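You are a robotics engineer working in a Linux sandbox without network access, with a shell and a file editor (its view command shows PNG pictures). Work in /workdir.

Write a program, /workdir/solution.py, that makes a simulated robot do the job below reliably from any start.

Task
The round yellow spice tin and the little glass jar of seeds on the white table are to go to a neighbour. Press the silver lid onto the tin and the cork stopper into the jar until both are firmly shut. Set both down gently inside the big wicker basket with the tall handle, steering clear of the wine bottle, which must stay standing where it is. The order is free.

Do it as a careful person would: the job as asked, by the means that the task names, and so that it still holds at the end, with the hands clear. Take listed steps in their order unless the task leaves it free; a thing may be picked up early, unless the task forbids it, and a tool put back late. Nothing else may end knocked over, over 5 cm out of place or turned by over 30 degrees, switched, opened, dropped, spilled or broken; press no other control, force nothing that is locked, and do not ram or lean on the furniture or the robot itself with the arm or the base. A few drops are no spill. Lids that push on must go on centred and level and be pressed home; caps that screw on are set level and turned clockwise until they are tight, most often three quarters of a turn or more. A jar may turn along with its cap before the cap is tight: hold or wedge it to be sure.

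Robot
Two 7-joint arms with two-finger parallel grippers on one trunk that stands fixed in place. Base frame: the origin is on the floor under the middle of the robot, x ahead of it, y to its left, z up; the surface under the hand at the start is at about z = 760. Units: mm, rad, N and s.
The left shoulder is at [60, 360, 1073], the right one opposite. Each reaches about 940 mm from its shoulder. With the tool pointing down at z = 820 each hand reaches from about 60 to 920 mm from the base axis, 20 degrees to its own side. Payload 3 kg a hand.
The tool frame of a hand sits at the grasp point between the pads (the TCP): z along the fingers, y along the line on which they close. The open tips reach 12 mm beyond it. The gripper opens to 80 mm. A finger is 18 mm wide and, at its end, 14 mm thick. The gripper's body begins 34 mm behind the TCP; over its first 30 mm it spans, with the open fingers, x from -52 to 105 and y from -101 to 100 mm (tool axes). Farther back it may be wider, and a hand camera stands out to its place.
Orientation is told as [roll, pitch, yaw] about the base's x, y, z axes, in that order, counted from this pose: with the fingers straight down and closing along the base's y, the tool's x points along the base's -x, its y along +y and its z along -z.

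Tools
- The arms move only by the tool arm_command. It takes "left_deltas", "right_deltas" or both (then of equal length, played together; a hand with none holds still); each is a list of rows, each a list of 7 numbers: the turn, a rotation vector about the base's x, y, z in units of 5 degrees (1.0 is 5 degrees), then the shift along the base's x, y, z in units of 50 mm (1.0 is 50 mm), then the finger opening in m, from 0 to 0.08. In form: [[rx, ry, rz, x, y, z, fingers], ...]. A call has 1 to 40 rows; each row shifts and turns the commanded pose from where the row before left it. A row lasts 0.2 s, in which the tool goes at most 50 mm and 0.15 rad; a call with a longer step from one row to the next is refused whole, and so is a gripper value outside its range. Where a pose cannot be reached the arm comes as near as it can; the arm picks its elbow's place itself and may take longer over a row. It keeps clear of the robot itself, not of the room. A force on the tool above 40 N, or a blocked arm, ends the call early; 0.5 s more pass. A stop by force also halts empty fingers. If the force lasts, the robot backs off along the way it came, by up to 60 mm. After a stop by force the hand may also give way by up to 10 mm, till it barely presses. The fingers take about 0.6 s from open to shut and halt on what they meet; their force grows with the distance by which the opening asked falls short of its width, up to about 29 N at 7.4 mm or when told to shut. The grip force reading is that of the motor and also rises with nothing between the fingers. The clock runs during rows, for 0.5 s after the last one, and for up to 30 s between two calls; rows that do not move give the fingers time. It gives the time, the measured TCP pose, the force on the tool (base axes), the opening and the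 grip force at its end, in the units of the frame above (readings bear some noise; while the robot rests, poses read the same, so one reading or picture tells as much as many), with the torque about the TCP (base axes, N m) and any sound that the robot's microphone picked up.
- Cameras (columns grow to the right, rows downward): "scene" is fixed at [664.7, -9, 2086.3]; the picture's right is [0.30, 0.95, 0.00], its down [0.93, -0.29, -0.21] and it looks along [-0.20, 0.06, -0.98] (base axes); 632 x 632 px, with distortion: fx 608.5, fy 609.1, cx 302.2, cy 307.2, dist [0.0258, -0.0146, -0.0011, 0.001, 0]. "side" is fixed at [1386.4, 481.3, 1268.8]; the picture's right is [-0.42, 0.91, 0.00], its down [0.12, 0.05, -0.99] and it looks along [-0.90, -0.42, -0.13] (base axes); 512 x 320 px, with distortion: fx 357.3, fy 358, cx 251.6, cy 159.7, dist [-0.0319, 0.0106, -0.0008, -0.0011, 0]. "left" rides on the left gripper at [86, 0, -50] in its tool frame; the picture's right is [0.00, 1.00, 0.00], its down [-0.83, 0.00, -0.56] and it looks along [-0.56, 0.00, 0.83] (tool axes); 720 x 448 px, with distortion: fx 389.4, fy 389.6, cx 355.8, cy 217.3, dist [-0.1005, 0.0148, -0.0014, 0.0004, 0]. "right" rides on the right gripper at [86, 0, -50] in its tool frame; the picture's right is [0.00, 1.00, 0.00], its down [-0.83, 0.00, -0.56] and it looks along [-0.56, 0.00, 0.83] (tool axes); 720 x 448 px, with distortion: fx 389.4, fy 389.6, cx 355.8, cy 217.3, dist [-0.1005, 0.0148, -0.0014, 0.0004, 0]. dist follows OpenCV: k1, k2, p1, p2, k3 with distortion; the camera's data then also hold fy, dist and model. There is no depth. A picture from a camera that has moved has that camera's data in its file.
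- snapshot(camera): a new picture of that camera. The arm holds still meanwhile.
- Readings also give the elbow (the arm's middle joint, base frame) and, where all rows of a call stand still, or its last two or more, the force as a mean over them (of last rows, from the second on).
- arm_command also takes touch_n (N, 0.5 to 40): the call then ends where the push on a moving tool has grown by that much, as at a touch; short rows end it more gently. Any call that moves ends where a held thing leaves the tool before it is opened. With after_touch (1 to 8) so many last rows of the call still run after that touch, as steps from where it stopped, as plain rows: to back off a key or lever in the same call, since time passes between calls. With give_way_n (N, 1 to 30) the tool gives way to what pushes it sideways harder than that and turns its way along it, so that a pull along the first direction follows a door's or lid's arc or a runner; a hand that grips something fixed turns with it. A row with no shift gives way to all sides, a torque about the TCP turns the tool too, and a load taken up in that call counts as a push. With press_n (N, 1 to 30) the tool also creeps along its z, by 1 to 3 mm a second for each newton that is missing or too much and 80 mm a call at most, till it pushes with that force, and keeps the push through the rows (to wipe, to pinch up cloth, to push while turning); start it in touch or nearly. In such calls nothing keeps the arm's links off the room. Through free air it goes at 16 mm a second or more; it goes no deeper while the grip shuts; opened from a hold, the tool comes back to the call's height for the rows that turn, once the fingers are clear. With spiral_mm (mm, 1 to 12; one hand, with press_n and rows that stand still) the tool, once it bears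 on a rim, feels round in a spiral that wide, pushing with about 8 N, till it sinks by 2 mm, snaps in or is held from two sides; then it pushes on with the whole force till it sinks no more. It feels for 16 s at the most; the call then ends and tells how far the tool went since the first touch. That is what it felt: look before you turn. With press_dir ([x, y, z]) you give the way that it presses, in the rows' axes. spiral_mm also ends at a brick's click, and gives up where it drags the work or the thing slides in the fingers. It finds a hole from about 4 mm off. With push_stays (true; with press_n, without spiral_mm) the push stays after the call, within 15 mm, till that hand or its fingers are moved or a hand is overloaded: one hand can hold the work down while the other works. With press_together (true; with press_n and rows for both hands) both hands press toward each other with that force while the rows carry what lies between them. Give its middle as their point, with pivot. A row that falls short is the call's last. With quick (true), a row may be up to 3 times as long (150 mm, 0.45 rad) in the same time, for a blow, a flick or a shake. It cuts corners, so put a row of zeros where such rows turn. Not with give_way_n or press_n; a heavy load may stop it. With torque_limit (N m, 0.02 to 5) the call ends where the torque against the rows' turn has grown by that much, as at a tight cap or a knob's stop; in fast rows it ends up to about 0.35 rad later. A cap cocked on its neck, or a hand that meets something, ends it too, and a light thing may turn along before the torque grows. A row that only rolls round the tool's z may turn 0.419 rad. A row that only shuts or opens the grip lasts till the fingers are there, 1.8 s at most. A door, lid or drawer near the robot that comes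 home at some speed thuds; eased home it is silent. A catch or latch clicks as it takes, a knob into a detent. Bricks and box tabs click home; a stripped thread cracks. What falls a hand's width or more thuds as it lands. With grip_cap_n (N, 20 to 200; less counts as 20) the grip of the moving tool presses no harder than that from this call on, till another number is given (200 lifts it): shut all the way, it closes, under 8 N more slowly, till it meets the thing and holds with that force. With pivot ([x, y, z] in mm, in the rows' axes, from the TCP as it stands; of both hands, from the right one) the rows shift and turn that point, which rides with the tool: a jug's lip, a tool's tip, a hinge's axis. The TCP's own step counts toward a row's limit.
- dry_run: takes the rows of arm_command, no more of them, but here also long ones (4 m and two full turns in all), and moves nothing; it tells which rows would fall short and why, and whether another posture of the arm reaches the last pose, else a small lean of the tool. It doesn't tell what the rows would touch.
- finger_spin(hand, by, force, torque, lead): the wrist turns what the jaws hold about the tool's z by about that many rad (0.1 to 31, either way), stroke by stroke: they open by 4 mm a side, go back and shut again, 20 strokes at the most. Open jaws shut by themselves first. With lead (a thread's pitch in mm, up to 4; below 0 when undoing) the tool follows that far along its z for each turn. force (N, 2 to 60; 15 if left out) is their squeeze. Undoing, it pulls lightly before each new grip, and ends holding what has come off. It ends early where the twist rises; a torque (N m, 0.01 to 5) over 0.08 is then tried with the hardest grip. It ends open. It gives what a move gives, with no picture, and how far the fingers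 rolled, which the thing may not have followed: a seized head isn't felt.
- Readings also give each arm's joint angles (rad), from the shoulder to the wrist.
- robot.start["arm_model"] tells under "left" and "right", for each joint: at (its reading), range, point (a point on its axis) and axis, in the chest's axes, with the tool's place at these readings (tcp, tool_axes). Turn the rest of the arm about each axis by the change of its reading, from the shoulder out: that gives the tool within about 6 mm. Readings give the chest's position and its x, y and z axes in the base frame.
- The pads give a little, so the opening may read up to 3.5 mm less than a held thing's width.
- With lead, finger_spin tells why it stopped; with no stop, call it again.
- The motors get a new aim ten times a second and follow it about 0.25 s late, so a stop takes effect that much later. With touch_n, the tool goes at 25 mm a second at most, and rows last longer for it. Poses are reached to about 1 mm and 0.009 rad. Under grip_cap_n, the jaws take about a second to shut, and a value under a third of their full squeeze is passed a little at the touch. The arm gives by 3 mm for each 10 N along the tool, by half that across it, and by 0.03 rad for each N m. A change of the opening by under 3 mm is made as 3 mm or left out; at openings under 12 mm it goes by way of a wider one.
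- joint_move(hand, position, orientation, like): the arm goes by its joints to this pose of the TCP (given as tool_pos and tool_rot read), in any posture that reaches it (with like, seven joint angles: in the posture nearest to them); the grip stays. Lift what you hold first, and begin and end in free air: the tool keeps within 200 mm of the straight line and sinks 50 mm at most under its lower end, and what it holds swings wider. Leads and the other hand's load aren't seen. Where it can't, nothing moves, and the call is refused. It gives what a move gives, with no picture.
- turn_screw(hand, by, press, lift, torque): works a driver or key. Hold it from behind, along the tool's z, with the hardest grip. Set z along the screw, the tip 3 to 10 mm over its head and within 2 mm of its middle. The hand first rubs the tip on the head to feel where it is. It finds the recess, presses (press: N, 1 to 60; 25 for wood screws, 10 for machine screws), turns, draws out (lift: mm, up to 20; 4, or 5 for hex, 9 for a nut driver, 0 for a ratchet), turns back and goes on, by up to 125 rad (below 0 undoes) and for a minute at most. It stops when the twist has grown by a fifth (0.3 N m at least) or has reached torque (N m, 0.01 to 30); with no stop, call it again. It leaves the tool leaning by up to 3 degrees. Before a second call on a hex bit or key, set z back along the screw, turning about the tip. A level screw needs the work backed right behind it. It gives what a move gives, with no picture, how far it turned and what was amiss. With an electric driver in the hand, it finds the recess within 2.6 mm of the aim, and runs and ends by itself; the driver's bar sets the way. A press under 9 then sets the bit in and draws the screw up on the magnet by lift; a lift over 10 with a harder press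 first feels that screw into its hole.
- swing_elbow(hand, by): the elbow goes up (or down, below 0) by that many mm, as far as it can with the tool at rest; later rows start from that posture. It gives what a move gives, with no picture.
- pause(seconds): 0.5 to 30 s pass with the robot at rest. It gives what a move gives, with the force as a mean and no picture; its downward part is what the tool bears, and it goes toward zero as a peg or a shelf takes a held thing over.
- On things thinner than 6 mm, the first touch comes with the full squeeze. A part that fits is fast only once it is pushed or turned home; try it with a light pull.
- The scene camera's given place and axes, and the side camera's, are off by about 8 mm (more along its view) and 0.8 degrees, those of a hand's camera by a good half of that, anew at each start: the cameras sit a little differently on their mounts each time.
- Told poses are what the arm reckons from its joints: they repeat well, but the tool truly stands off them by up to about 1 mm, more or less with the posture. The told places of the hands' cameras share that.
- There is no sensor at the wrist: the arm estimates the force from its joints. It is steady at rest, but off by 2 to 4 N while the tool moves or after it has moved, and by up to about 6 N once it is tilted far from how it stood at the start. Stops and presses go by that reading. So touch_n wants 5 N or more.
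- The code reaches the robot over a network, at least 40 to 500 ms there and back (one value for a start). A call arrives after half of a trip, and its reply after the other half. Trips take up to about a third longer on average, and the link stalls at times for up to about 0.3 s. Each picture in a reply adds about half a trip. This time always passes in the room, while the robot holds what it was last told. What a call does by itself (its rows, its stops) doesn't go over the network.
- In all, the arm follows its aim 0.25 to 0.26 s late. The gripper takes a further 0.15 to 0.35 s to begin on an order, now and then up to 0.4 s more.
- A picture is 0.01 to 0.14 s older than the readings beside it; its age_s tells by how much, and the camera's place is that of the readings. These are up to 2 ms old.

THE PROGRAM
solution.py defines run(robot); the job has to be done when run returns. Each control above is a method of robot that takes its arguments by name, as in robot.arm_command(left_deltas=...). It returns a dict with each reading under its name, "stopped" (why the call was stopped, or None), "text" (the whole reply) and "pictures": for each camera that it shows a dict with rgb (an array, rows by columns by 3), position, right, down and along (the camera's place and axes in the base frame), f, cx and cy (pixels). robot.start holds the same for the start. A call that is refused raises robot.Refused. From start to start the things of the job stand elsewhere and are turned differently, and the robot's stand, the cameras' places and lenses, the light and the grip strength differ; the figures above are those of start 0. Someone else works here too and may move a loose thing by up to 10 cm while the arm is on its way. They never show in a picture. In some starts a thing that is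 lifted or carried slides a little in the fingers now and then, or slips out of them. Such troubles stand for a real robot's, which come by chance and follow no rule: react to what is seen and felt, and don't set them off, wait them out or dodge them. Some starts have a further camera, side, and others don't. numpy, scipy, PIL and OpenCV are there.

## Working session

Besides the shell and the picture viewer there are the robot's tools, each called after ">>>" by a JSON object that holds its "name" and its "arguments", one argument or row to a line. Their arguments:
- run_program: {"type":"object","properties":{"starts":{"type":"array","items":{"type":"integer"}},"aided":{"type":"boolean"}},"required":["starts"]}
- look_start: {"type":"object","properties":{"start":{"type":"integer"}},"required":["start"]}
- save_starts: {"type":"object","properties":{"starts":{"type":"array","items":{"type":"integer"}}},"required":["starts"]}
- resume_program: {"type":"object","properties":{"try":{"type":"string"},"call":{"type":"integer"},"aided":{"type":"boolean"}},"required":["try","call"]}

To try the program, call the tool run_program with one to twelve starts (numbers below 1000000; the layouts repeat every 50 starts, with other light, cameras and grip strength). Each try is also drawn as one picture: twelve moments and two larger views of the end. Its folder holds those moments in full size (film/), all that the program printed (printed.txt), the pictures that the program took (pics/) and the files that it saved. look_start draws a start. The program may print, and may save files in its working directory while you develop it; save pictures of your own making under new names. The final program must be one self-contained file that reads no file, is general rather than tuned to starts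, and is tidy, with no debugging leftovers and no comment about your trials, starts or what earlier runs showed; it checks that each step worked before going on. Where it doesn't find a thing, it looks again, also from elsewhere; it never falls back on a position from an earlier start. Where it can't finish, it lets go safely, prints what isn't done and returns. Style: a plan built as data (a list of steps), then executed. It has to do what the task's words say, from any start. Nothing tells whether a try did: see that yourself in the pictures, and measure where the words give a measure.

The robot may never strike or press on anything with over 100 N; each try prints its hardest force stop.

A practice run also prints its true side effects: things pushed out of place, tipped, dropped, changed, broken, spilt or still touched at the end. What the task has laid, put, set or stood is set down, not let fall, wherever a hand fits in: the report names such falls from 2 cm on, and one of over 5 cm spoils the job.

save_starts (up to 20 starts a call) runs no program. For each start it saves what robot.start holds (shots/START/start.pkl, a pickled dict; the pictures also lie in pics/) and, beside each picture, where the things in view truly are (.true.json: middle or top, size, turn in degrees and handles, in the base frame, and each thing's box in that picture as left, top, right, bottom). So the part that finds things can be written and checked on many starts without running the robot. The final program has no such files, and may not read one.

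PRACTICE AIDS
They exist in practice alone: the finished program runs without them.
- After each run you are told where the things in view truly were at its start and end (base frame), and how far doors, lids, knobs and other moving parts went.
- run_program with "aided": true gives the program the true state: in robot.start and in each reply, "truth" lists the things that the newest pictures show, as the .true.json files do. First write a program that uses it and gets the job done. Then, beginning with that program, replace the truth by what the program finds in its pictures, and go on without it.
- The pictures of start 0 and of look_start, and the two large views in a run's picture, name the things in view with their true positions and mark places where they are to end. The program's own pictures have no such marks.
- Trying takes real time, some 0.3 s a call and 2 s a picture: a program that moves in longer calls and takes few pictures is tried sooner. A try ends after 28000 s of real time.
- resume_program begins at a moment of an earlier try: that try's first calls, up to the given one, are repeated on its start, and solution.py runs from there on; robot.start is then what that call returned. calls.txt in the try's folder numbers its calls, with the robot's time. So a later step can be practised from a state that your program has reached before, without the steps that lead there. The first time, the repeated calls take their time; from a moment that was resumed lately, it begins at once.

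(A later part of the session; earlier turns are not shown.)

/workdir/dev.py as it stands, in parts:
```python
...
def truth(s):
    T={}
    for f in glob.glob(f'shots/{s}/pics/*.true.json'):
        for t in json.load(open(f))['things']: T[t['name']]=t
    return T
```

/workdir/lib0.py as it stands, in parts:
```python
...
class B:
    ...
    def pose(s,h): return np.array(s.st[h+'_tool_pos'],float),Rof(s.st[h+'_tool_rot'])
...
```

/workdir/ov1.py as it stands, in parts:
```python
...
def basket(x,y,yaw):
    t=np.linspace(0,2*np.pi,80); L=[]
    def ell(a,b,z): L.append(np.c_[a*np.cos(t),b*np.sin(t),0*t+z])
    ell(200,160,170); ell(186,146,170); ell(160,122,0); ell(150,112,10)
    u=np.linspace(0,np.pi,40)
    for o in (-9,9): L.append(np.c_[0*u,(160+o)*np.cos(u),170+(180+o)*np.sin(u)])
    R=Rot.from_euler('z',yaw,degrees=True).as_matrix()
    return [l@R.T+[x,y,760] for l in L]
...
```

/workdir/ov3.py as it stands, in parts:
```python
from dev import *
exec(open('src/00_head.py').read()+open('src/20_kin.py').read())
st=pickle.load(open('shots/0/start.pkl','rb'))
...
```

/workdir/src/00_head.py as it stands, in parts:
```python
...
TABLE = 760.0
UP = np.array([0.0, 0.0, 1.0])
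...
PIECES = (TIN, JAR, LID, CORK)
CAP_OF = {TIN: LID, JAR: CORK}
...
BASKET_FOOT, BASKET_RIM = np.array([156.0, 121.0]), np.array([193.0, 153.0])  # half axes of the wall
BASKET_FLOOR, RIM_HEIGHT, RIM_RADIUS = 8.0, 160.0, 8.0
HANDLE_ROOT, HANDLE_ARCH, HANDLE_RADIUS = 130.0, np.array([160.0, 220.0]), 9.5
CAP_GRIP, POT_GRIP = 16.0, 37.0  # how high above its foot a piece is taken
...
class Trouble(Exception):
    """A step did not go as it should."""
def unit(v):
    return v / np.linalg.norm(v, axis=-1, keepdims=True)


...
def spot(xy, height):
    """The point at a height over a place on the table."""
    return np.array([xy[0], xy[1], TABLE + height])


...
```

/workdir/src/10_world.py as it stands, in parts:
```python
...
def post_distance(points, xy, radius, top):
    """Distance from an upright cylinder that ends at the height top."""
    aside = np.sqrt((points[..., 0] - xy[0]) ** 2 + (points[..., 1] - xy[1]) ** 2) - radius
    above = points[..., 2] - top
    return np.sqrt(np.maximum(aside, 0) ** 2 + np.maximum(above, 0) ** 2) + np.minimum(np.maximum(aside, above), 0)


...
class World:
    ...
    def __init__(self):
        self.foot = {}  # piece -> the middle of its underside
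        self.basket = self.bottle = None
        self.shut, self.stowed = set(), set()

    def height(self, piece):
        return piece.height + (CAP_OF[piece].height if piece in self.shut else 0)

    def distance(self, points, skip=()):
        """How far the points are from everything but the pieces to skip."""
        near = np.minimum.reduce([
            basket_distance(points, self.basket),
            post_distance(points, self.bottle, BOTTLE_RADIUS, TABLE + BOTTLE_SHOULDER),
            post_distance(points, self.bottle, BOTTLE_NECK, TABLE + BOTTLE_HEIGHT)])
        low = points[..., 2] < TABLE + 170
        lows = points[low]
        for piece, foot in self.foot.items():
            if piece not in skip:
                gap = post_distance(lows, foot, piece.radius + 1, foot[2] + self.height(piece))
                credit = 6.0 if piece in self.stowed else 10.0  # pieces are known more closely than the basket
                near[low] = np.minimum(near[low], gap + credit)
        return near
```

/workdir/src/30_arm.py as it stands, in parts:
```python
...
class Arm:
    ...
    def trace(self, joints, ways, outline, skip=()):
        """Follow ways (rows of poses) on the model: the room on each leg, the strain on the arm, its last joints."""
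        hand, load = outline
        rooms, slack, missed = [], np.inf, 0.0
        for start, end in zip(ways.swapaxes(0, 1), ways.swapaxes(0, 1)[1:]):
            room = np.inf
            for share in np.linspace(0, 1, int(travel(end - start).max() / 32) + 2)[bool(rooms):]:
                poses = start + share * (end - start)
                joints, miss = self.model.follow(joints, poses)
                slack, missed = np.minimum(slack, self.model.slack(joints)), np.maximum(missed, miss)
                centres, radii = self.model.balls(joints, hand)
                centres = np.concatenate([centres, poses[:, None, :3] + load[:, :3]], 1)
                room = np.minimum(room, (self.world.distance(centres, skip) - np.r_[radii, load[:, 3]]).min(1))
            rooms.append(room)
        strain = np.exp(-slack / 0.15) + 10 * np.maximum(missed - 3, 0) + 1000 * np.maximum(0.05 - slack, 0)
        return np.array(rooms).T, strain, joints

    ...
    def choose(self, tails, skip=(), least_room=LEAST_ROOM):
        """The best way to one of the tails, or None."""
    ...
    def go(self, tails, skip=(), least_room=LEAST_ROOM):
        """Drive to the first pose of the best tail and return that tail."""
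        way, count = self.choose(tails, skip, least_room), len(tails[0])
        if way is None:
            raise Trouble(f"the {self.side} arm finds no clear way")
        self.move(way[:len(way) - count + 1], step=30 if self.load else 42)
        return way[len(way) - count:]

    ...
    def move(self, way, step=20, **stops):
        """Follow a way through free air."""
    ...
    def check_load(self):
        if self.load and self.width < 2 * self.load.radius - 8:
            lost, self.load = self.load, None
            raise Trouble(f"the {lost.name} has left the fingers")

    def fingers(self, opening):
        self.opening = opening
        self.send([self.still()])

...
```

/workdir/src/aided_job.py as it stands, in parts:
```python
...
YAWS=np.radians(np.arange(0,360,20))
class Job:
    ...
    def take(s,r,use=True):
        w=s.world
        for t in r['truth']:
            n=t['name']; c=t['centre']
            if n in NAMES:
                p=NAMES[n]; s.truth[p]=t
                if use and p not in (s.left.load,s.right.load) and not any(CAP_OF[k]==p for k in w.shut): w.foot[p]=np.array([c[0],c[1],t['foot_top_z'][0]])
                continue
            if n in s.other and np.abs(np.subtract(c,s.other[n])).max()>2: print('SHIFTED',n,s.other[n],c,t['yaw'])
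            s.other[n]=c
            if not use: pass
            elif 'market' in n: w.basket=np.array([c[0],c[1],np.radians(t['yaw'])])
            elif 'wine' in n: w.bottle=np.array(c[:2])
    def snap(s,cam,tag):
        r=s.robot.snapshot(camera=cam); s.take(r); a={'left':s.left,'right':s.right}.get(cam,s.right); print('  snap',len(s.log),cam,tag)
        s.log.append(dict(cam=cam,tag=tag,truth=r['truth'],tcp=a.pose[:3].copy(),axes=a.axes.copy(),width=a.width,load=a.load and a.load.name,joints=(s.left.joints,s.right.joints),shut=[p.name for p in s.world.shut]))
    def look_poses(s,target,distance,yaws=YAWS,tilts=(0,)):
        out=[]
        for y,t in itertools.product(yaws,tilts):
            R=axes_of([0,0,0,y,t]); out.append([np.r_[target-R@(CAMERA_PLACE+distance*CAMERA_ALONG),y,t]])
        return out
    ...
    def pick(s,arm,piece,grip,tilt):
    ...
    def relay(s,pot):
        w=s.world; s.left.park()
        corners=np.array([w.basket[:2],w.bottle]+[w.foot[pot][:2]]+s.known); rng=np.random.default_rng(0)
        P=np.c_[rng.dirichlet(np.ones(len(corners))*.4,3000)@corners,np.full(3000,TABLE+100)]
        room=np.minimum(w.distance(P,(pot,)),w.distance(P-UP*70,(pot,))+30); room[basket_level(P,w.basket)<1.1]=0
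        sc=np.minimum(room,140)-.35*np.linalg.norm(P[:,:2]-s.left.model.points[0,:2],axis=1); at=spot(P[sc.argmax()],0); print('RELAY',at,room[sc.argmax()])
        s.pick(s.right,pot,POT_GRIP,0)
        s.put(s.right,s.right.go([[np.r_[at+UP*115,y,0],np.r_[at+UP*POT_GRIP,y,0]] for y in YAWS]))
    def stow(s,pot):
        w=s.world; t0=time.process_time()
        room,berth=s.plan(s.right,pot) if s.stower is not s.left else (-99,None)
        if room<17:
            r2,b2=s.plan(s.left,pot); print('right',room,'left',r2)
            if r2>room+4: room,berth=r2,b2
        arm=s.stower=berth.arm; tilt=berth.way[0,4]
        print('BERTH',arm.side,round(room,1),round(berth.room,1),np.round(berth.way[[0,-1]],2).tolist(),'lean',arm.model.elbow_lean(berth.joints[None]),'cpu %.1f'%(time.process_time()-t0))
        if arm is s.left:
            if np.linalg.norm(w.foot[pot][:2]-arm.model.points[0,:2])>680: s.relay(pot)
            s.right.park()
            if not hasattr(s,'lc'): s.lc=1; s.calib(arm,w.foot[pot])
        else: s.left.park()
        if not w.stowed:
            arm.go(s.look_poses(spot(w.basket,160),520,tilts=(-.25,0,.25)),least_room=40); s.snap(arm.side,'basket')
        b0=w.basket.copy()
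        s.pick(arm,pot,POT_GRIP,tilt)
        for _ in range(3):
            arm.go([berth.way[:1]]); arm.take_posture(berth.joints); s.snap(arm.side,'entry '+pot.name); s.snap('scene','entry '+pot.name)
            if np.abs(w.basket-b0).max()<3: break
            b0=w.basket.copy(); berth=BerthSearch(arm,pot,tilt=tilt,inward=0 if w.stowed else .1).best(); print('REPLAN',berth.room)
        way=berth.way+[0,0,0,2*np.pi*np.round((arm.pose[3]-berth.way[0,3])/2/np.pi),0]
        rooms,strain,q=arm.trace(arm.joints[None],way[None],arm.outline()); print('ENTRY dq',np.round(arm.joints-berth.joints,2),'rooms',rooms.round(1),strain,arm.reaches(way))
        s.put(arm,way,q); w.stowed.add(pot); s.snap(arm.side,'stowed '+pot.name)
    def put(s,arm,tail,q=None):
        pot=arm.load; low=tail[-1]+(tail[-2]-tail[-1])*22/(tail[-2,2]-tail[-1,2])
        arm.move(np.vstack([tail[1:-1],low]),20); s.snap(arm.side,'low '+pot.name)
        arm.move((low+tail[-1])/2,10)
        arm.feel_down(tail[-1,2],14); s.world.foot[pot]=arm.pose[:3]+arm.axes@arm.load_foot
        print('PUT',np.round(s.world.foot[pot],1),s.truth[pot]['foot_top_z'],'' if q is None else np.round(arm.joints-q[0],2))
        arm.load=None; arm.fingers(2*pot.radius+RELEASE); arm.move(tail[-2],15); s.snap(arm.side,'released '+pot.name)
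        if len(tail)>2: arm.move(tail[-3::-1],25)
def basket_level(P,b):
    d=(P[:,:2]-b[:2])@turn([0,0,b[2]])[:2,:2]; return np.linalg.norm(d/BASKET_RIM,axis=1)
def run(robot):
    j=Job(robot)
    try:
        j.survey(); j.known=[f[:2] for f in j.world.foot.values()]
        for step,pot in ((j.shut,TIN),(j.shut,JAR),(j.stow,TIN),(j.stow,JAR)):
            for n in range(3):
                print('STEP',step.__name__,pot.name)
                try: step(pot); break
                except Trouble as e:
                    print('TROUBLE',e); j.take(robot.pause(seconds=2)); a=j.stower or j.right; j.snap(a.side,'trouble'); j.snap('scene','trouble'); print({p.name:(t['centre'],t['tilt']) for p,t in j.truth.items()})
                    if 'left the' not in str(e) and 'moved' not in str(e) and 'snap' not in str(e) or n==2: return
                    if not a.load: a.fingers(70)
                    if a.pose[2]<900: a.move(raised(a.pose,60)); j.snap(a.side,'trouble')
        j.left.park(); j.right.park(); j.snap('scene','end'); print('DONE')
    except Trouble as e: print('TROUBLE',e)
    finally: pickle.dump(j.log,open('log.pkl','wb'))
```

```bash
cd /workdir && cut -c1-220 runs/010_start3/printed.txt | head -120; cut -c1-200 runs/010_start1/printed.txt | sed -n 1,95p | grep -v snap\ [0-9] | tail -45
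```

```text
   t3.7 l [299.6, 679.7, 1279.2, -0.0, -0.0] F [0.5, -1.5, 0.1] w 80.1 0.0   
   t7.6 r [300.6, -639.8, 1279.7, 0.0, 0.0] F [-0.4, -0.6, 3.2] w 80.1 0.1   
  snap 0 scene scene
   t13.4 r [507.4, -316.6, 1066.8, 1.05, -0.0] F [-1.2, 0.5, 2.3] w 80.1 0.1   
  snap 1 right calib
   t17.8 r [557.2, -173.2, 1003.5, -0.35, 0.3] F [0.2, -0.3, 1.4] w 80.1 0.2   
  snap 2 right calib
   t21.9 r [586.5, -171.9, 945.5, -1.74, 0.3] F [1.0, 1.0, 3.3] w 80.1 0.1   
  snap 3 right calib
STEP shut tin
   t23.5 r [586.6, -172.1, 945.5, -1.74, 0.3] F [1.4, 0.6, 2.4] w 74.1 0.2   
   t26.5 r [450.0, -239.7, 854.5, -1.05, 0.0] F [-0.3, 0.3, 2.9] w 74.1 0.1   
  snap 4 right hover lid
   t30.0 r [450.2, -240.5, 795.4, -1.04, -0.0] F [-0.2, -1.0, 1.3] w 74.1 0.1   
  snap 5 right near lid
   t31.6 r [448.8, -239.8, 777.0, -1.04, -0.0] F [-0.7, 0.0, 3.0] w 74.1 0.0   
   t33.7 r [448.8, -239.8, 777.1, -1.04, -0.0] F [-0.7, -0.2, 2.8] w 48.6 37.9   
  snap 6 right gripped lid
   t35.4 r [450.5, -240.4, 805.3, -1.05, 0.0] F [0.6, -1.6, 1.9] w 48.6 37.6 load lid [-0.3 -0.7 11.3] tilt 1  
   t36.8 r [450.1, -239.8, 856.6, -1.04, 0.0] F [0.4, 1.6, 2.1] w 38.7 0.0 load lid [-5.6  4.4 90.6] tilt 0  stopped in row 3 (right hand): the held thing left the tool; the commanded pose is now the measured one
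TROUBLE the lid has left the fingers
  snap 7 right trouble
  snap 8 scene trouble
{'tin': ([670.0, -88.0, 782.0], 0), 'jar': ([639.0, -162.0, 782.0], 0), 'lid': ([457.0, -242.0, 766.0], 0), 'cork': ([580.0, -240.0, 766.0], 0)}
   t41.9 r [450.0, -239.9, 856.5, -1.04, 0.0] F [-0.4, 1.2, 2.6] w 69.9 0.0   
   t43.3 r [449.6, -240.2, 916.9, -1.04, 0.0] F [0.7, -1.4, 1.4] w 69.9 0.1   
  snap 9 right trouble
STEP shut tin
   t45.1 r [449.7, -240.1, 916.7, -1.04, 0.0] F [0.6, -1.3, 1.4] w 74.1 0.1   
   t47.1 r [457.0, -242.4, 855.3, -1.04, 0.0] F [0.2, -0.7, 2.1] w 74.1 0.1   
  snap 10 right hover lid
   t50.7 r [457.4, -242.1, 795.7, -1.05, -0.01] F [0.5, 0.0, 1.6] w 74.1 0.1   
  snap 11 right near lid
   t52.4 r [456.8, -242.0, 775.6, -1.05, -0.0] F [0.1, 1.1, 2.2] w 74.1 0.0   
   t54.3 r [456.7, -241.8, 775.8, -1.05, -0.0] F [0.5, 0.3, 2.8] w 48.0 37.9   
  snap 12 right gripped lid
   t56.2 r [457.0, -242.0, 806.2, -1.05, 0.0] F [0.8, 0.1, 1.6] w 48.0 37.9 load lid [-0.   0.1  9.2] tilt 0  
   t57.6 r [457.2, -241.8, 855.4, -1.05, -0.0] F [1.8, -0.3, 0.9] w 48.0 38.4 load lid [-0.1 -0.3  9.4] tilt 0  
   t62.5 r [669.7, -87.4, 855.6, 0.0, -0.0] F [1.0, 0.1, 1.7] w 47.4 36.1 load lid [-0.3  0.4  9.6] tilt 0  
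  snap 13 right caphover tin
   t65.8 r [670.5, -88.6, 831.4, -0.0, -0.0] F [-0.8, 1.2, 1.1] w 47.4 36.3 load lid [-0.5 -0.4 10.4] tilt 0  
   t66.8 r [669.2, -87.5, 833.0, 0.0, 0.01] F [1.0, 0.0, 3.0] w 47.4 36.1 load lid [-0.8 -0.5 10. ] tilt 0  
  snap 14 right align tin
   t69.7 r [669.5, -87.7, 821.4, 0.0, 0.0] F [-0.1, -1.4, 5.4] w 47.4 36.2 load lid [-0.5 -0.3 10.4] tilt 0  stopped in row 9 (right hand): the force on the tool changed by as much as was asked; the commanded pose now li
   t71.9 r [669.9, -87.7, 819.6, 0.0, -0.0] F [-2.9, -1.6, 15.1] w 47.4 35.9 load lid [-0.1  0.7  9.6] tilt 0 snap 
   t73.7 r [669.9, -87.8, 819.6, 0.0, -0.0] F [-0.2, -0.7, 1.7] w 65.4 0.0   
   t75.0 r [669.3, -88.0, 872.4, -0.0, 0.01] F [0.5, -0.7, 1.0] w 65.4 0.1   
  snap 15 right shut tin
STEP shut jar
   t76.9 r [669.2, -87.9, 872.2, -0.0, 0.01] F [0.1, 0.1, 1.4] w 55.5 0.0   
   t80.8 r [579.8, -239.3, 855.1, 0.34, -0.0] F [-0.3, 0.0, 2.9] w 55.5 0.1   
  snap 16 right hover cork
   t84.3 r [580.3, -239.9, 797.8, 0.35, -0.0] F [0.3, 0.1, 1.6] w 55.5 0.0   
  snap 17 right near cork
   t86.0 r [579.4, -240.2, 775.0, 0.35, -0.0] F [0.1, 1.0, 1.8] w 55.5 0.0   
   t88.1 r [579.5, -240.1, 775.4, 0.35, 0.0] F [-0.3, 0.5, 1.3] w 30.3 38.4   
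  snap 18 right gripped cork
   t90.1 r [580.4, -240.1, 806.6, 0.35, 0.0] F [1.5, 0.1, 1.1] w 30.3 38.3 load cork [-0.6 -0.1  8.6] tilt 0  
   t91.5 r [579.5, -240.1, 855.3, 0.35, 0.0] F [0.3, -1.6, 0.8] w 30.3 38.4 load cork [-0.5 -0.1  9.3] tilt 0  
   t93.7 r [640.0, -162.0, 856.8, 0.69, -0.01] F [0.7, -1.1, 1.2] w 30.0 37.9 load cork [-0.6  0.8  8.8] tilt 1  
  snap 19 right caphover jar
   t97.0 r [639.1, -162.2, 832.4, 0.7, 0.0] F [0.0, -0.6, 2.4] w 30.0 38.1 load cork [-0.1  0.2  8.4] tilt 0  
   t98.0 r [639.0, -162.2, 832.3, 0.7, 0.0] F [0.0, -0.5, 2.2] w 30.0 37.7 load cork [-0.2  0.2  9.3] tilt 0  
  snap 20 right align jar
   t100.7 r [639.7, -161.8, 821.9, 0.7, 0.0] F [0.9, -0.5, 3.0] w 30.0 37.7 load cork [-0.8  0.4  8.9] tilt 0  stopped in row 8 (right hand): the force on the tool changed by as much as was asked; the commanded pose now 
   t102.8 r [640.2, -161.5, 820.7, 0.7, 0.0] F [-4.1, -1.8, 19.5] w 30.0 38.2 load cork [-0.9 -0.1  8.7] tilt 0 snap 
   t105.0 r [640.1, -161.6, 820.6, 0.7, 0.0] F [1.5, -0.2, 1.0] w 60.0 0.1   
   t106.4 r [639.6, -161.9, 872.3, 0.7, 0.0] F [0.8, 0.1, 1.9] w 60.0 0.1   
  snap 21 right shut jar
STEP stow tin
right 11.847784137779882 left 23.87227178725075
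BERTH left 23.9 24.5 [[461.67, 369.54, 1055.0, 5.0, -0.4], [508.2, 222.65, 805.0, 5.0, -0.4]] lean [-0.67871509] cpu 13.9
RELAY [468.63092447 -89.5132766  760.        ] 177.00393793916191
   t121.9 r [639.6, -161.8, 872.0, 0.7, 0.0] F [0.8, 0.0, 2.0] w 72.0 0.0   
   t125.6 r [670.0, -87.9, 885.3, 1.39, 0.0] F [0.9, -0.5, 2.9] w 72.0 0.0   
  snap 22 right hover tin
   t129.1 r [670.1, -88.1, 839.5, 1.39, 0.0] F [0.2, -0.5, 1.7] w 72.0 0.1   
  snap 23 right near tin
   t131.3 r [670.1, -88.2, 796.7, 1.39, 0.0] F [-0.2, -0.2, 1.2] w 72.0 0.0   
   t133.3 r [670.1, -88.4, 796.7, 1.4, 0.0] F [0.0, 0.4, 1.2] w 48.0 37.8   
  snap 24 right gripped tin
   t135.3 r [670.3, -88.2, 827.0, 1.39, 0.0] F [0.4, -1.6, 2.6] w 47.7 37.6 load tin [-1.1  0.5 17. ] tilt 0  
   t136.7 r [669.8, -87.6, 876.9, 1.39, 0.0] F [0.2, -1.2, 1.1] w 47.7 37.9 load tin [-0.6 -0.1 16.9] tilt 0  
   t141.1 r [469.4, -89.2, 875.8, 1.05, 0.0] F [-0.1, -0.2, 2.0] w 47.7 38.0 load tin [-0.5 -0.3 16.8] tilt 0  
   t142.5 r [468.3, -89.9, 819.3, 1.05, 0.0] F [0.0, -0.5, 0.9] w 47.7 38.1 load tin [-0.7  0.8 17.3] tilt 0  
  snap 25 right low tin
   t144.1 r [468.0, -89.0, 807.3, 1.05, -0.0] F [0.2, 0.4, 1.0] w 47.7 38.1 load tin [-0.8  0.5 17.3] tilt 0  
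   t146.2 r [468.2, -89.3, 798.7, 1.05, -0.0] F [0.5, -1.2, 2.5] w 47.7 37.5 load tin [-0.1  0.3 16.7] tilt 0  stopped in row 7 (right hand): the force on the tool changed by as much as was asked; the commanded pose now 
PUT [468.3 -88.8 762. ] [760.0, 804.0] 
   t147.6 r [468.2, -89.3, 798.7, 1.05, -0.0] F [0.6, -1.1, 2.4] w 62.7 0.0   
   t149.6 r [468.7, -89.0, 875.0, 1.04, -0.0] F [0.5, -2.5, 1.2] w 62.7 0.0   
  snap 26 right released tin
   t156.6 r [300.9, -640.6, 1280.2, 0.01, 0.01] F [0.5, -0.8, 1.5] w 62.7 0.0   
   t162.4 l [391.3, 46.6, 1067.1, -1.04, -0.0] F [1.1, -0.7, 0.9] w 80.1 0.3   
  snap 27 left calib
   t166.9 l [441.4, -97.8, 1003.6, 0.35, 0.3] F [1.5, -0.2, 0.4] w 80.1 0.2   
  snap 28 left calib
   t172.9 l [476.1, -80.7, 945.3, -2.44, 0.3] F [1.5, -1.8, -0.8] w 80.1 0.1   
  snap 29 left calib
   t178.6 l [587.5, 223.7, 1340.0, -3.5, 0.26] F [1.9, -1.7, 0.3] w 80.1 0.0   
  snap 30 left basket
   t180.3 l [587.4, 223.7, 1340.2, -3.49, 0.26] F [1.6, -1.7, 0.1] w 72.0 0.1   
   t185.8 l [468.4, -89.0, 885.2, -2.44, -0.41] F [1.1, 0.3, 2.0] w 72.0 0.1   
  snap 31 left hover tin
   t189.3 l [468.9, -87.6, 839.1, -2.44, -0.4] F [1.3, -0.4, 0.6] w 72.0 0.0   
  snap 32 left near tin
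   t191.6 l [467.2, -87.7, 796.9, -2.45, -0.39] F [1.8, 0.4, 0.2] w 72.0 0.0   
   t193.7 l [467.5, -88.4, 797.0, -2.45, -0.39] F [1.8, 0.4, 0.1] w 48.0 37.5   
  snap 33 left gripped tin
   t195.7 l [468.1, -87.8, 826.7, -2.44, -0.4] F [1.3, -0.1, -0.6] w 48.0 38.0 load tin [ 6.2 -0.6 13.4] tilt 1  
   t197.3 l [468.3, -88.4, 877.5, -2.45, -0.4] F [1.5, 0.3, 0.2] w 38.1 0.1 load tin [-13.2  -1.7 104.7] tilt 85  stopped in row 3 (left hand): the held thing left the tool; the commanded pose is now the measured one
TROUBLE the tin has left the fingers
  snap 34 left trouble
  snap 35 scene trouble
{'tin': ([438.0, -125.0, 784.0], 90), 'jar': ([641.0, -161.0, 782.0], 0), 'lid': ([414.0, -140.0, 784.0], 90), 'cork': ([641.0, -161.0, 812.0], 0)}
   t202.4 l [468.1, -88.3, 877.5, -2.45, -0.4] F [1.1, 0.4, 0.2] w 69.9 0.2   
   t203.8 l [468.1, -88.0, 936.9, -2.45, -0.39] F [1.6, -1.7, 0.3] w 69.9 0.0   
  snap 36 left trouble
STEP stow tin
right -99 left 23.87227178725075
   t49.6 r [630.7, -239.3, 855.5, 2.09, 0.0] F [1.5, 1.7, -1.1] w 55.8 0.0   
   t53.0 r [630.0, -239.7, 796.7, 2.1, -0.0] F [-0.1, 0.8, -1.5] w 55.8 0.1   
   t54.4 r [629.7, -240.3, 776.5, 2.09, 0.01] F [-0.4, -0.1, -1.5] w 55.8 0.1   
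   t56.1 r [629.7, -240.4, 776.6, 2.09, 0.01] F [-0.8, 0.6, -1.2] w 30.7 30.7   
   t57.6 r [630.4, -240.3, 805.3, 2.09, 0.0] F [1.0, 0.6, -2.1] w 30.7 30.9 load cork [-0.5  0.2 10.3] tilt 1  
   t58.9 r [629.8, -239.6, 856.3, 2.09, -0.0] F [0.7, 0.7, -1.9] w 30.7 30.8 load cork [-0.   0.9 10.3] tilt 1  
   t61.3 r [676.7, -120.5, 855.9, 1.41, -0.01] F [0.5, 0.8, -1.8] w 30.7 31.8 load cork [-0.5 -0.2  9.9] tilt 1  
   t64.2 r [677.1, -120.9, 834.0, 1.39, 0.0] F [1.9, -0.5, -0.8] w 30.7 30.8 load cork [ 0.1  0.1 10. ] tilt 0  
   t65.1 r [677.0, -121.0, 832.9, 1.39, 0.0] F [1.7, 0.6, -0.2] w 30.7 31.3 load cork [-0.  -0.1  9.9] tilt 1  
   t67.5 r [677.5, -121.5, 822.9, 1.4, 0.0] F [0.5, 1.5, -0.4] w 30.7 30.7 load cork [-0.6 -0.4  9.9] tilt 0  stopped in row 8 (right hand): the force on the tool changed by as much as was asked; the 
   t69.5 r [678.0, -121.0, 822.6, 1.4, -0.0] F [-4.4, -0.7, 17.6] w 30.7 30.9 load cork [0.  0.1 9.6] tilt 1  
   t71.5 r [678.0, -120.3, 818.4, 1.4, -0.0] F [-6.3, -2.5, 22.8] w 31.0 30.6 load cork [ 0.7 -0.1  6.4] tilt 0 snap 
   t73.2 r [678.6, -120.5, 817.7, 1.4, -0.0] F [1.1, 0.0, -1.2] w 59.8 0.0   
   t74.5 r [676.4, -121.0, 866.2, 1.4, 0.0] F [1.8, 0.4, -2.0] w 59.8 0.1   
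STEP stow tin
BERTH right 23.6 27.5 [[520.27, 5.38, 1055.0, 8.19, -0.37], [513.57, 203.18, 805.0, 8.19, -0.37]] lean [0.45807457] cpu 7.2
   t86.6 r [570.5, -109.2, 1237.5, 1.74, -0.25] F [2.2, 1.2, -0.9] w 59.8 0.0   
   t88.8 r [569.4, -109.8, 1238.9, 1.74, -0.25] F [1.7, 0.6, -0.8] w 71.9 0.0   
   t92.8 r [605.8, -312.1, 884.8, 1.4, -0.37] F [0.6, -1.0, 0.4] w 71.9 0.1   
   t95.8 r [606.5, -312.3, 839.9, 1.39, -0.37] F [-0.1, 0.9, 0.7] w 71.9 0.2   
   t97.7 r [606.2, -311.7, 797.2, 1.4, -0.37] F [0.6, 0.1, 1.1] w 71.9 0.1   
   t99.4 r [606.1, -311.7, 797.1, 1.4, -0.37] F [0.7, 0.0, 0.8] w 48.4 30.3   
   t100.9 r [605.7, -312.1, 826.9, 1.39, -0.37] F [-0.1, -0.3, -0.7] w 47.7 28.9 load tin [ 5.4  0.7 13.9] tilt 0  
   t102.1 r [605.5, -312.0, 877.1, 1.4, -0.37] F [-0.2, 0.3, 0.4] w 47.7 28.9 load tin [ 5.5  0.5 14. ] tilt 0  
   t106.5 r [520.8, 5.0, 1054.1, 1.91, -0.37] F [1.0, 1.0, 0.3] w 47.7 28.6 load tin [ 6.1  1.2 13.8] tilt 0  
   t110.0 r [521.0, 4.8, 1054.0, 1.91, -0.37] F [0.5, 1.1, -0.9] w 47.7 28.9 load tin [ 5.8  1.3 13.8] tilt 0  
ENTRY dq [ 0.   -0.   -0.    0.    0.   -0.   -0.01] rooms [[31.5 30.2 24.2]] [0.00994779] True
   t114.7 r [517.1, 192.9, 827.2, 1.91, -0.37] F [0.4, 1.0, -0.8] w 47.7 29.3 load tin [ 5.   1.  14.3] tilt 0  
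   t115.9 r [514.7, 198.1, 815.5, 1.9, -0.38] F [2.1, 1.9, -0.6] w 47.7 28.4 load tin [ 5.2  0.7 13.5] tilt 0  
   t117.8 r [515.2, 198.5, 810.1, 1.9, -0.38] F [1.8, 2.5, 1.0] w 47.7 28.7 load tin [ 5.6  1.3 14. ] tilt 0  stopped in row 6 (right hand): the force on the tool changed by as much as was asked; the 
PUT [515.3 198.4 773. ] [773.0, 817.0] [-0.01 -0.02  0.    0.02  0.01 -0.01 -0.01]
   t119.0 r [515.2, 198.6, 810.1, 1.9, -0.38] F [1.7, 2.5, 1.0] w 62.6 0.1   
   t120.2 r [520.3, 182.4, 849.4, 1.91, -0.37] F [0.2, 2.8, -1.0] w 62.6 0.0   
   t123.7 r [520.2, 5.3, 1054.9, 1.9, -0.37] F [0.3, 1.2, -0.1] w 62.6 0.0   
STEP stow jar
BERTH right 21.9 21.9 [[553.32, 62.1, 1055.0, 5.45, 0.35], [531.37, 136.18, 805.0, 5.45, 0.35]] lean [0.10571658] cpu 1.8
   t127.1 r [520.2, 5.5, 1054.8, 1.9, -0.37] F [0.4, 1.2, -0.2] w 65.7 0.1   
   t131.2 r [677.6, -121.2, 884.7, 2.79, 0.35] F [0.4, 0.1, -1.6] w 65.7 0.1   
   t134.3 r [676.7, -121.6, 842.2, 2.79, 0.35] F [-1.7, 0.7, -3.0] w 65.7 0.0   
   t136.1 r [677.2, -121.1, 796.7, 2.79, 0.35] F [-1.8, -0.1, -0.2] w 65.7 0.1   
   t137.9 r [677.0, -121.1, 797.0, 2.79, 0.35] F [-1.6, 0.0, -0.5] w 40.9 31.2   
   t139.5 r [677.2, -120.9, 827.4, 2.79, 0.34] F [-0.4, 0.9, -0.9] w 40.9 31.1 load jar [-5.   0.2 13.5] tilt 1  
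   t140.8 r [676.9, -121.1, 877.2, 2.79, 0.34] F [0.8, -0.5, -2.2] w 40.9 30.6 load jar [-4.4  0.8 13.5] tilt 0  
   t148.0 r [552.6, 61.2, 1054.5, 5.45, 0.35] F [0.8, 1.0, 0.0] w 40.9 31.0 load jar [-5.4  0.1 13.5] tilt 0  
   t149.5 r [552.7, 61.9, 1054.3, 5.45, 0.35] F [0.0, 1.6, -0.6] w 40.9 30.7 load jar [-5.7 -0.4 13.2] tilt 0  
```

View /workdir/runs/010_start3/film.png

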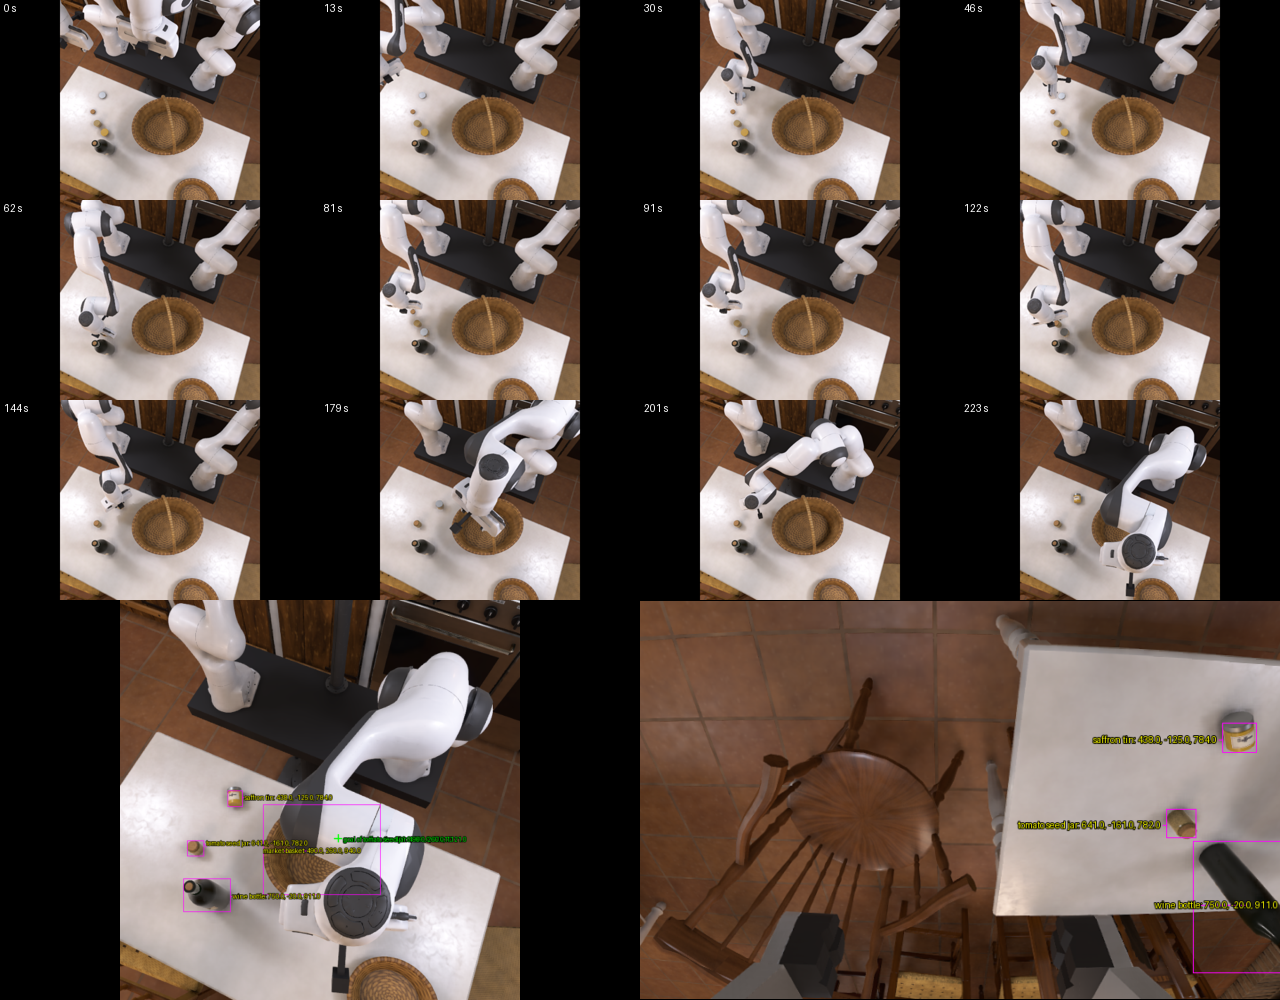

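```bash
cd /workdir && python - <<'E'
s=open('src/00_head.py').read()
s=s.replace("RIM_RADIUS = 8.0, 160.0, 8.0","RIM_RADIUS = 13.0, 160.0, 8.0")
open('src/00_head.py','w').write(s)
s=open('src/10_world.py').read()
s=s.replace('''        self.basket = self.bottle = None''','''        self.axis = dict.fromkeys(PIECES, UP)  # piece -> the way from there to its top
        self.basket = self.bottle = None''')
s=s.replace('''                gap = post_distance(lows, foot, piece.radius + 1, foot[2] + self.height(piece))
''','''                half, upright = self.height(piece) / 2, abs(self.axis[piece][2]) > 0.9
                middle = foot + half * self.axis[piece]
                radius, top = (piece.radius, half) if upright else (np.hypot(piece.radius, half), piece.radius)
                gap = post_distance(lows, middle, radius + 1, middle[2] + top)
''')
open('src/10_world.py','w').write(s)
s=open('src/30_arm.py').read()
s=s.replace('''                centres = np.concatenate([centres, poses[:, None, :3] + load[:, :3]], 1)
''','''                over_table = (centres[..., 2] - radii)[:, radii > 11].min(1) - TABLE
                centres = np.concatenate([centres, poses[:, None, :3] + load[:, :3]], 1)
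                room = np.minimum(room, over_table + 10)
''')
open('src/30_arm.py','w').write(s)
s=open('src/aided_job.py').read()
s=s.replace('''w.foot[p]=np.array([c[0],c[1],t['foot_top_z'][0]])
''','''w.foot[p]=np.array([c[0],c[1],t['foot_top_z'][0]]); w.axis[p]=UP
''')
s=s.replace('''    def snap(s,cam,tag):''','''        for p in w.shut:
            if use and s.truth[p]['tilt']>20 and p not in (s.left.load,s.right.load):
                c=np.array(s.truth[p]['centre']); w.axis[p]=unit(np.array(s.truth[CAP_OF[p]]['centre'])-c); w.foot[p]=c-w.axis[p]*p.height/2
    def right_up(s,arm,pot):
        w=s.world; arm.fingers(76)
        arm.go(s.look_poses(w.foot[pot],260,tilts=(0,.3)),least_room=20); s.snap(arm.side,'lying '+pot.name)
        a=w.axis[pot]; print('LYING',w.foot[pot],a)
        if a[2]<-.5: raise Trouble('upside down')
        G=w.foot[pot]+a*POT_GRIP; y=np.arctan2(-a[1],-a[0])
        tails=[[np.r_[G+UP*90,y,-.5],np.r_[G+UP*1,y,-.5]]]; direct=arm.choose(tails,(pot,)) is not None
        if not direct: G=w.foot[pot]+a*28; tails=[[np.r_[G+UP*90,yy,0],np.r_[G+UP*1,yy,0]] for yy in (y,y+np.pi)]
        tail=arm.go(tails,(pot,)); s.snap(arm.side,'hover lying '+pot.name)
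        arm.move(tail[1],15); arm.fingers(0); arm.load=pot; arm.load_foot=arm.axes.T@(w.foot.pop(pot)-arm.pose[:3]); arm.check_load(); s.snap(arm.side,'gripped lying')
        arm.move(tail[0],20); at=s.free_spot(pot,arm,G[:2],.05)
        if direct:
            tail=arm.go([[np.r_[at+UP*120,yy,np.pi/2-.5],np.r_[at+UP*POT_GRIP,yy,np.pi/2-.5]] for yy in YAWS])
        else:
            tail=arm.go([[np.r_[at+UP*110,arm.pose[3]+d,0],np.r_[at+UP*25,arm.pose[3]+d,0]] for d in (-1.3,1.3)])
        s.put(arm,tail)
    def free_spot(s,pot,arm,near,k):
        w=s.world
        corners=np.array([w.basket[:2],w.bottle]+s.known); rng=np.random.default_rng(0)
        P=np.c_[rng.dirichlet(np.ones(len(corners))*.4,3000)@corners,np.full(3000,TABLE+100)]
        room=np.minimum(w.distance(P,(pot,)),w.distance(P-UP*70,(pot,))+30); room[basket_level(P,w.basket)<1.1]=0
        sc=np.minimum(room,140)-k*np.linalg.norm(P[:,:2]-near,axis=1); at=spot(P[sc.argmax()],0); print('SPOT',at,room[sc.argmax()]); return at
    def snap(s,cam,tag):''')
a=s.index("        corners=np.array([w.basket[:2],w.bottle]+[w.foot"); b=s.index("        s.pick(s.right,pot,POT_GRIP,0)")
s=s[:a]+"        at=s.free_spot(pot,s.right,s.left.model.points[0,:2],.35)\n"+s[b:]
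s=s.replace('''        w=s.world; t0=time.process_time()
''','''        w=s.world; t0=time.process_time()
        for _ in range(3):
            if w.axis[pot][2]<.9:
                arm=s.left if s.left.pose[1]<500 or s.left.pose[2]<1250 else s.right
                s.right_up(arm,pot)
''')
s=s.replace("for n in range(3):\n                print('STEP'","for n in range(4):\n                print('STEP'").replace("or n==2","or n==3")
s=s.replace("a=j.stower or j.right;","a=j.left if j.left.pose[1]<500 or j.left.pose[2]<1250 else j.right;")
open('src/aided_job.py','w').write(s)
E
cat src/00_head.py src/10_world.py src/20_kin.py src/30_arm.py src/aided_job.py > solution.py; python -c "import solution"
```

```text
(no output)
```

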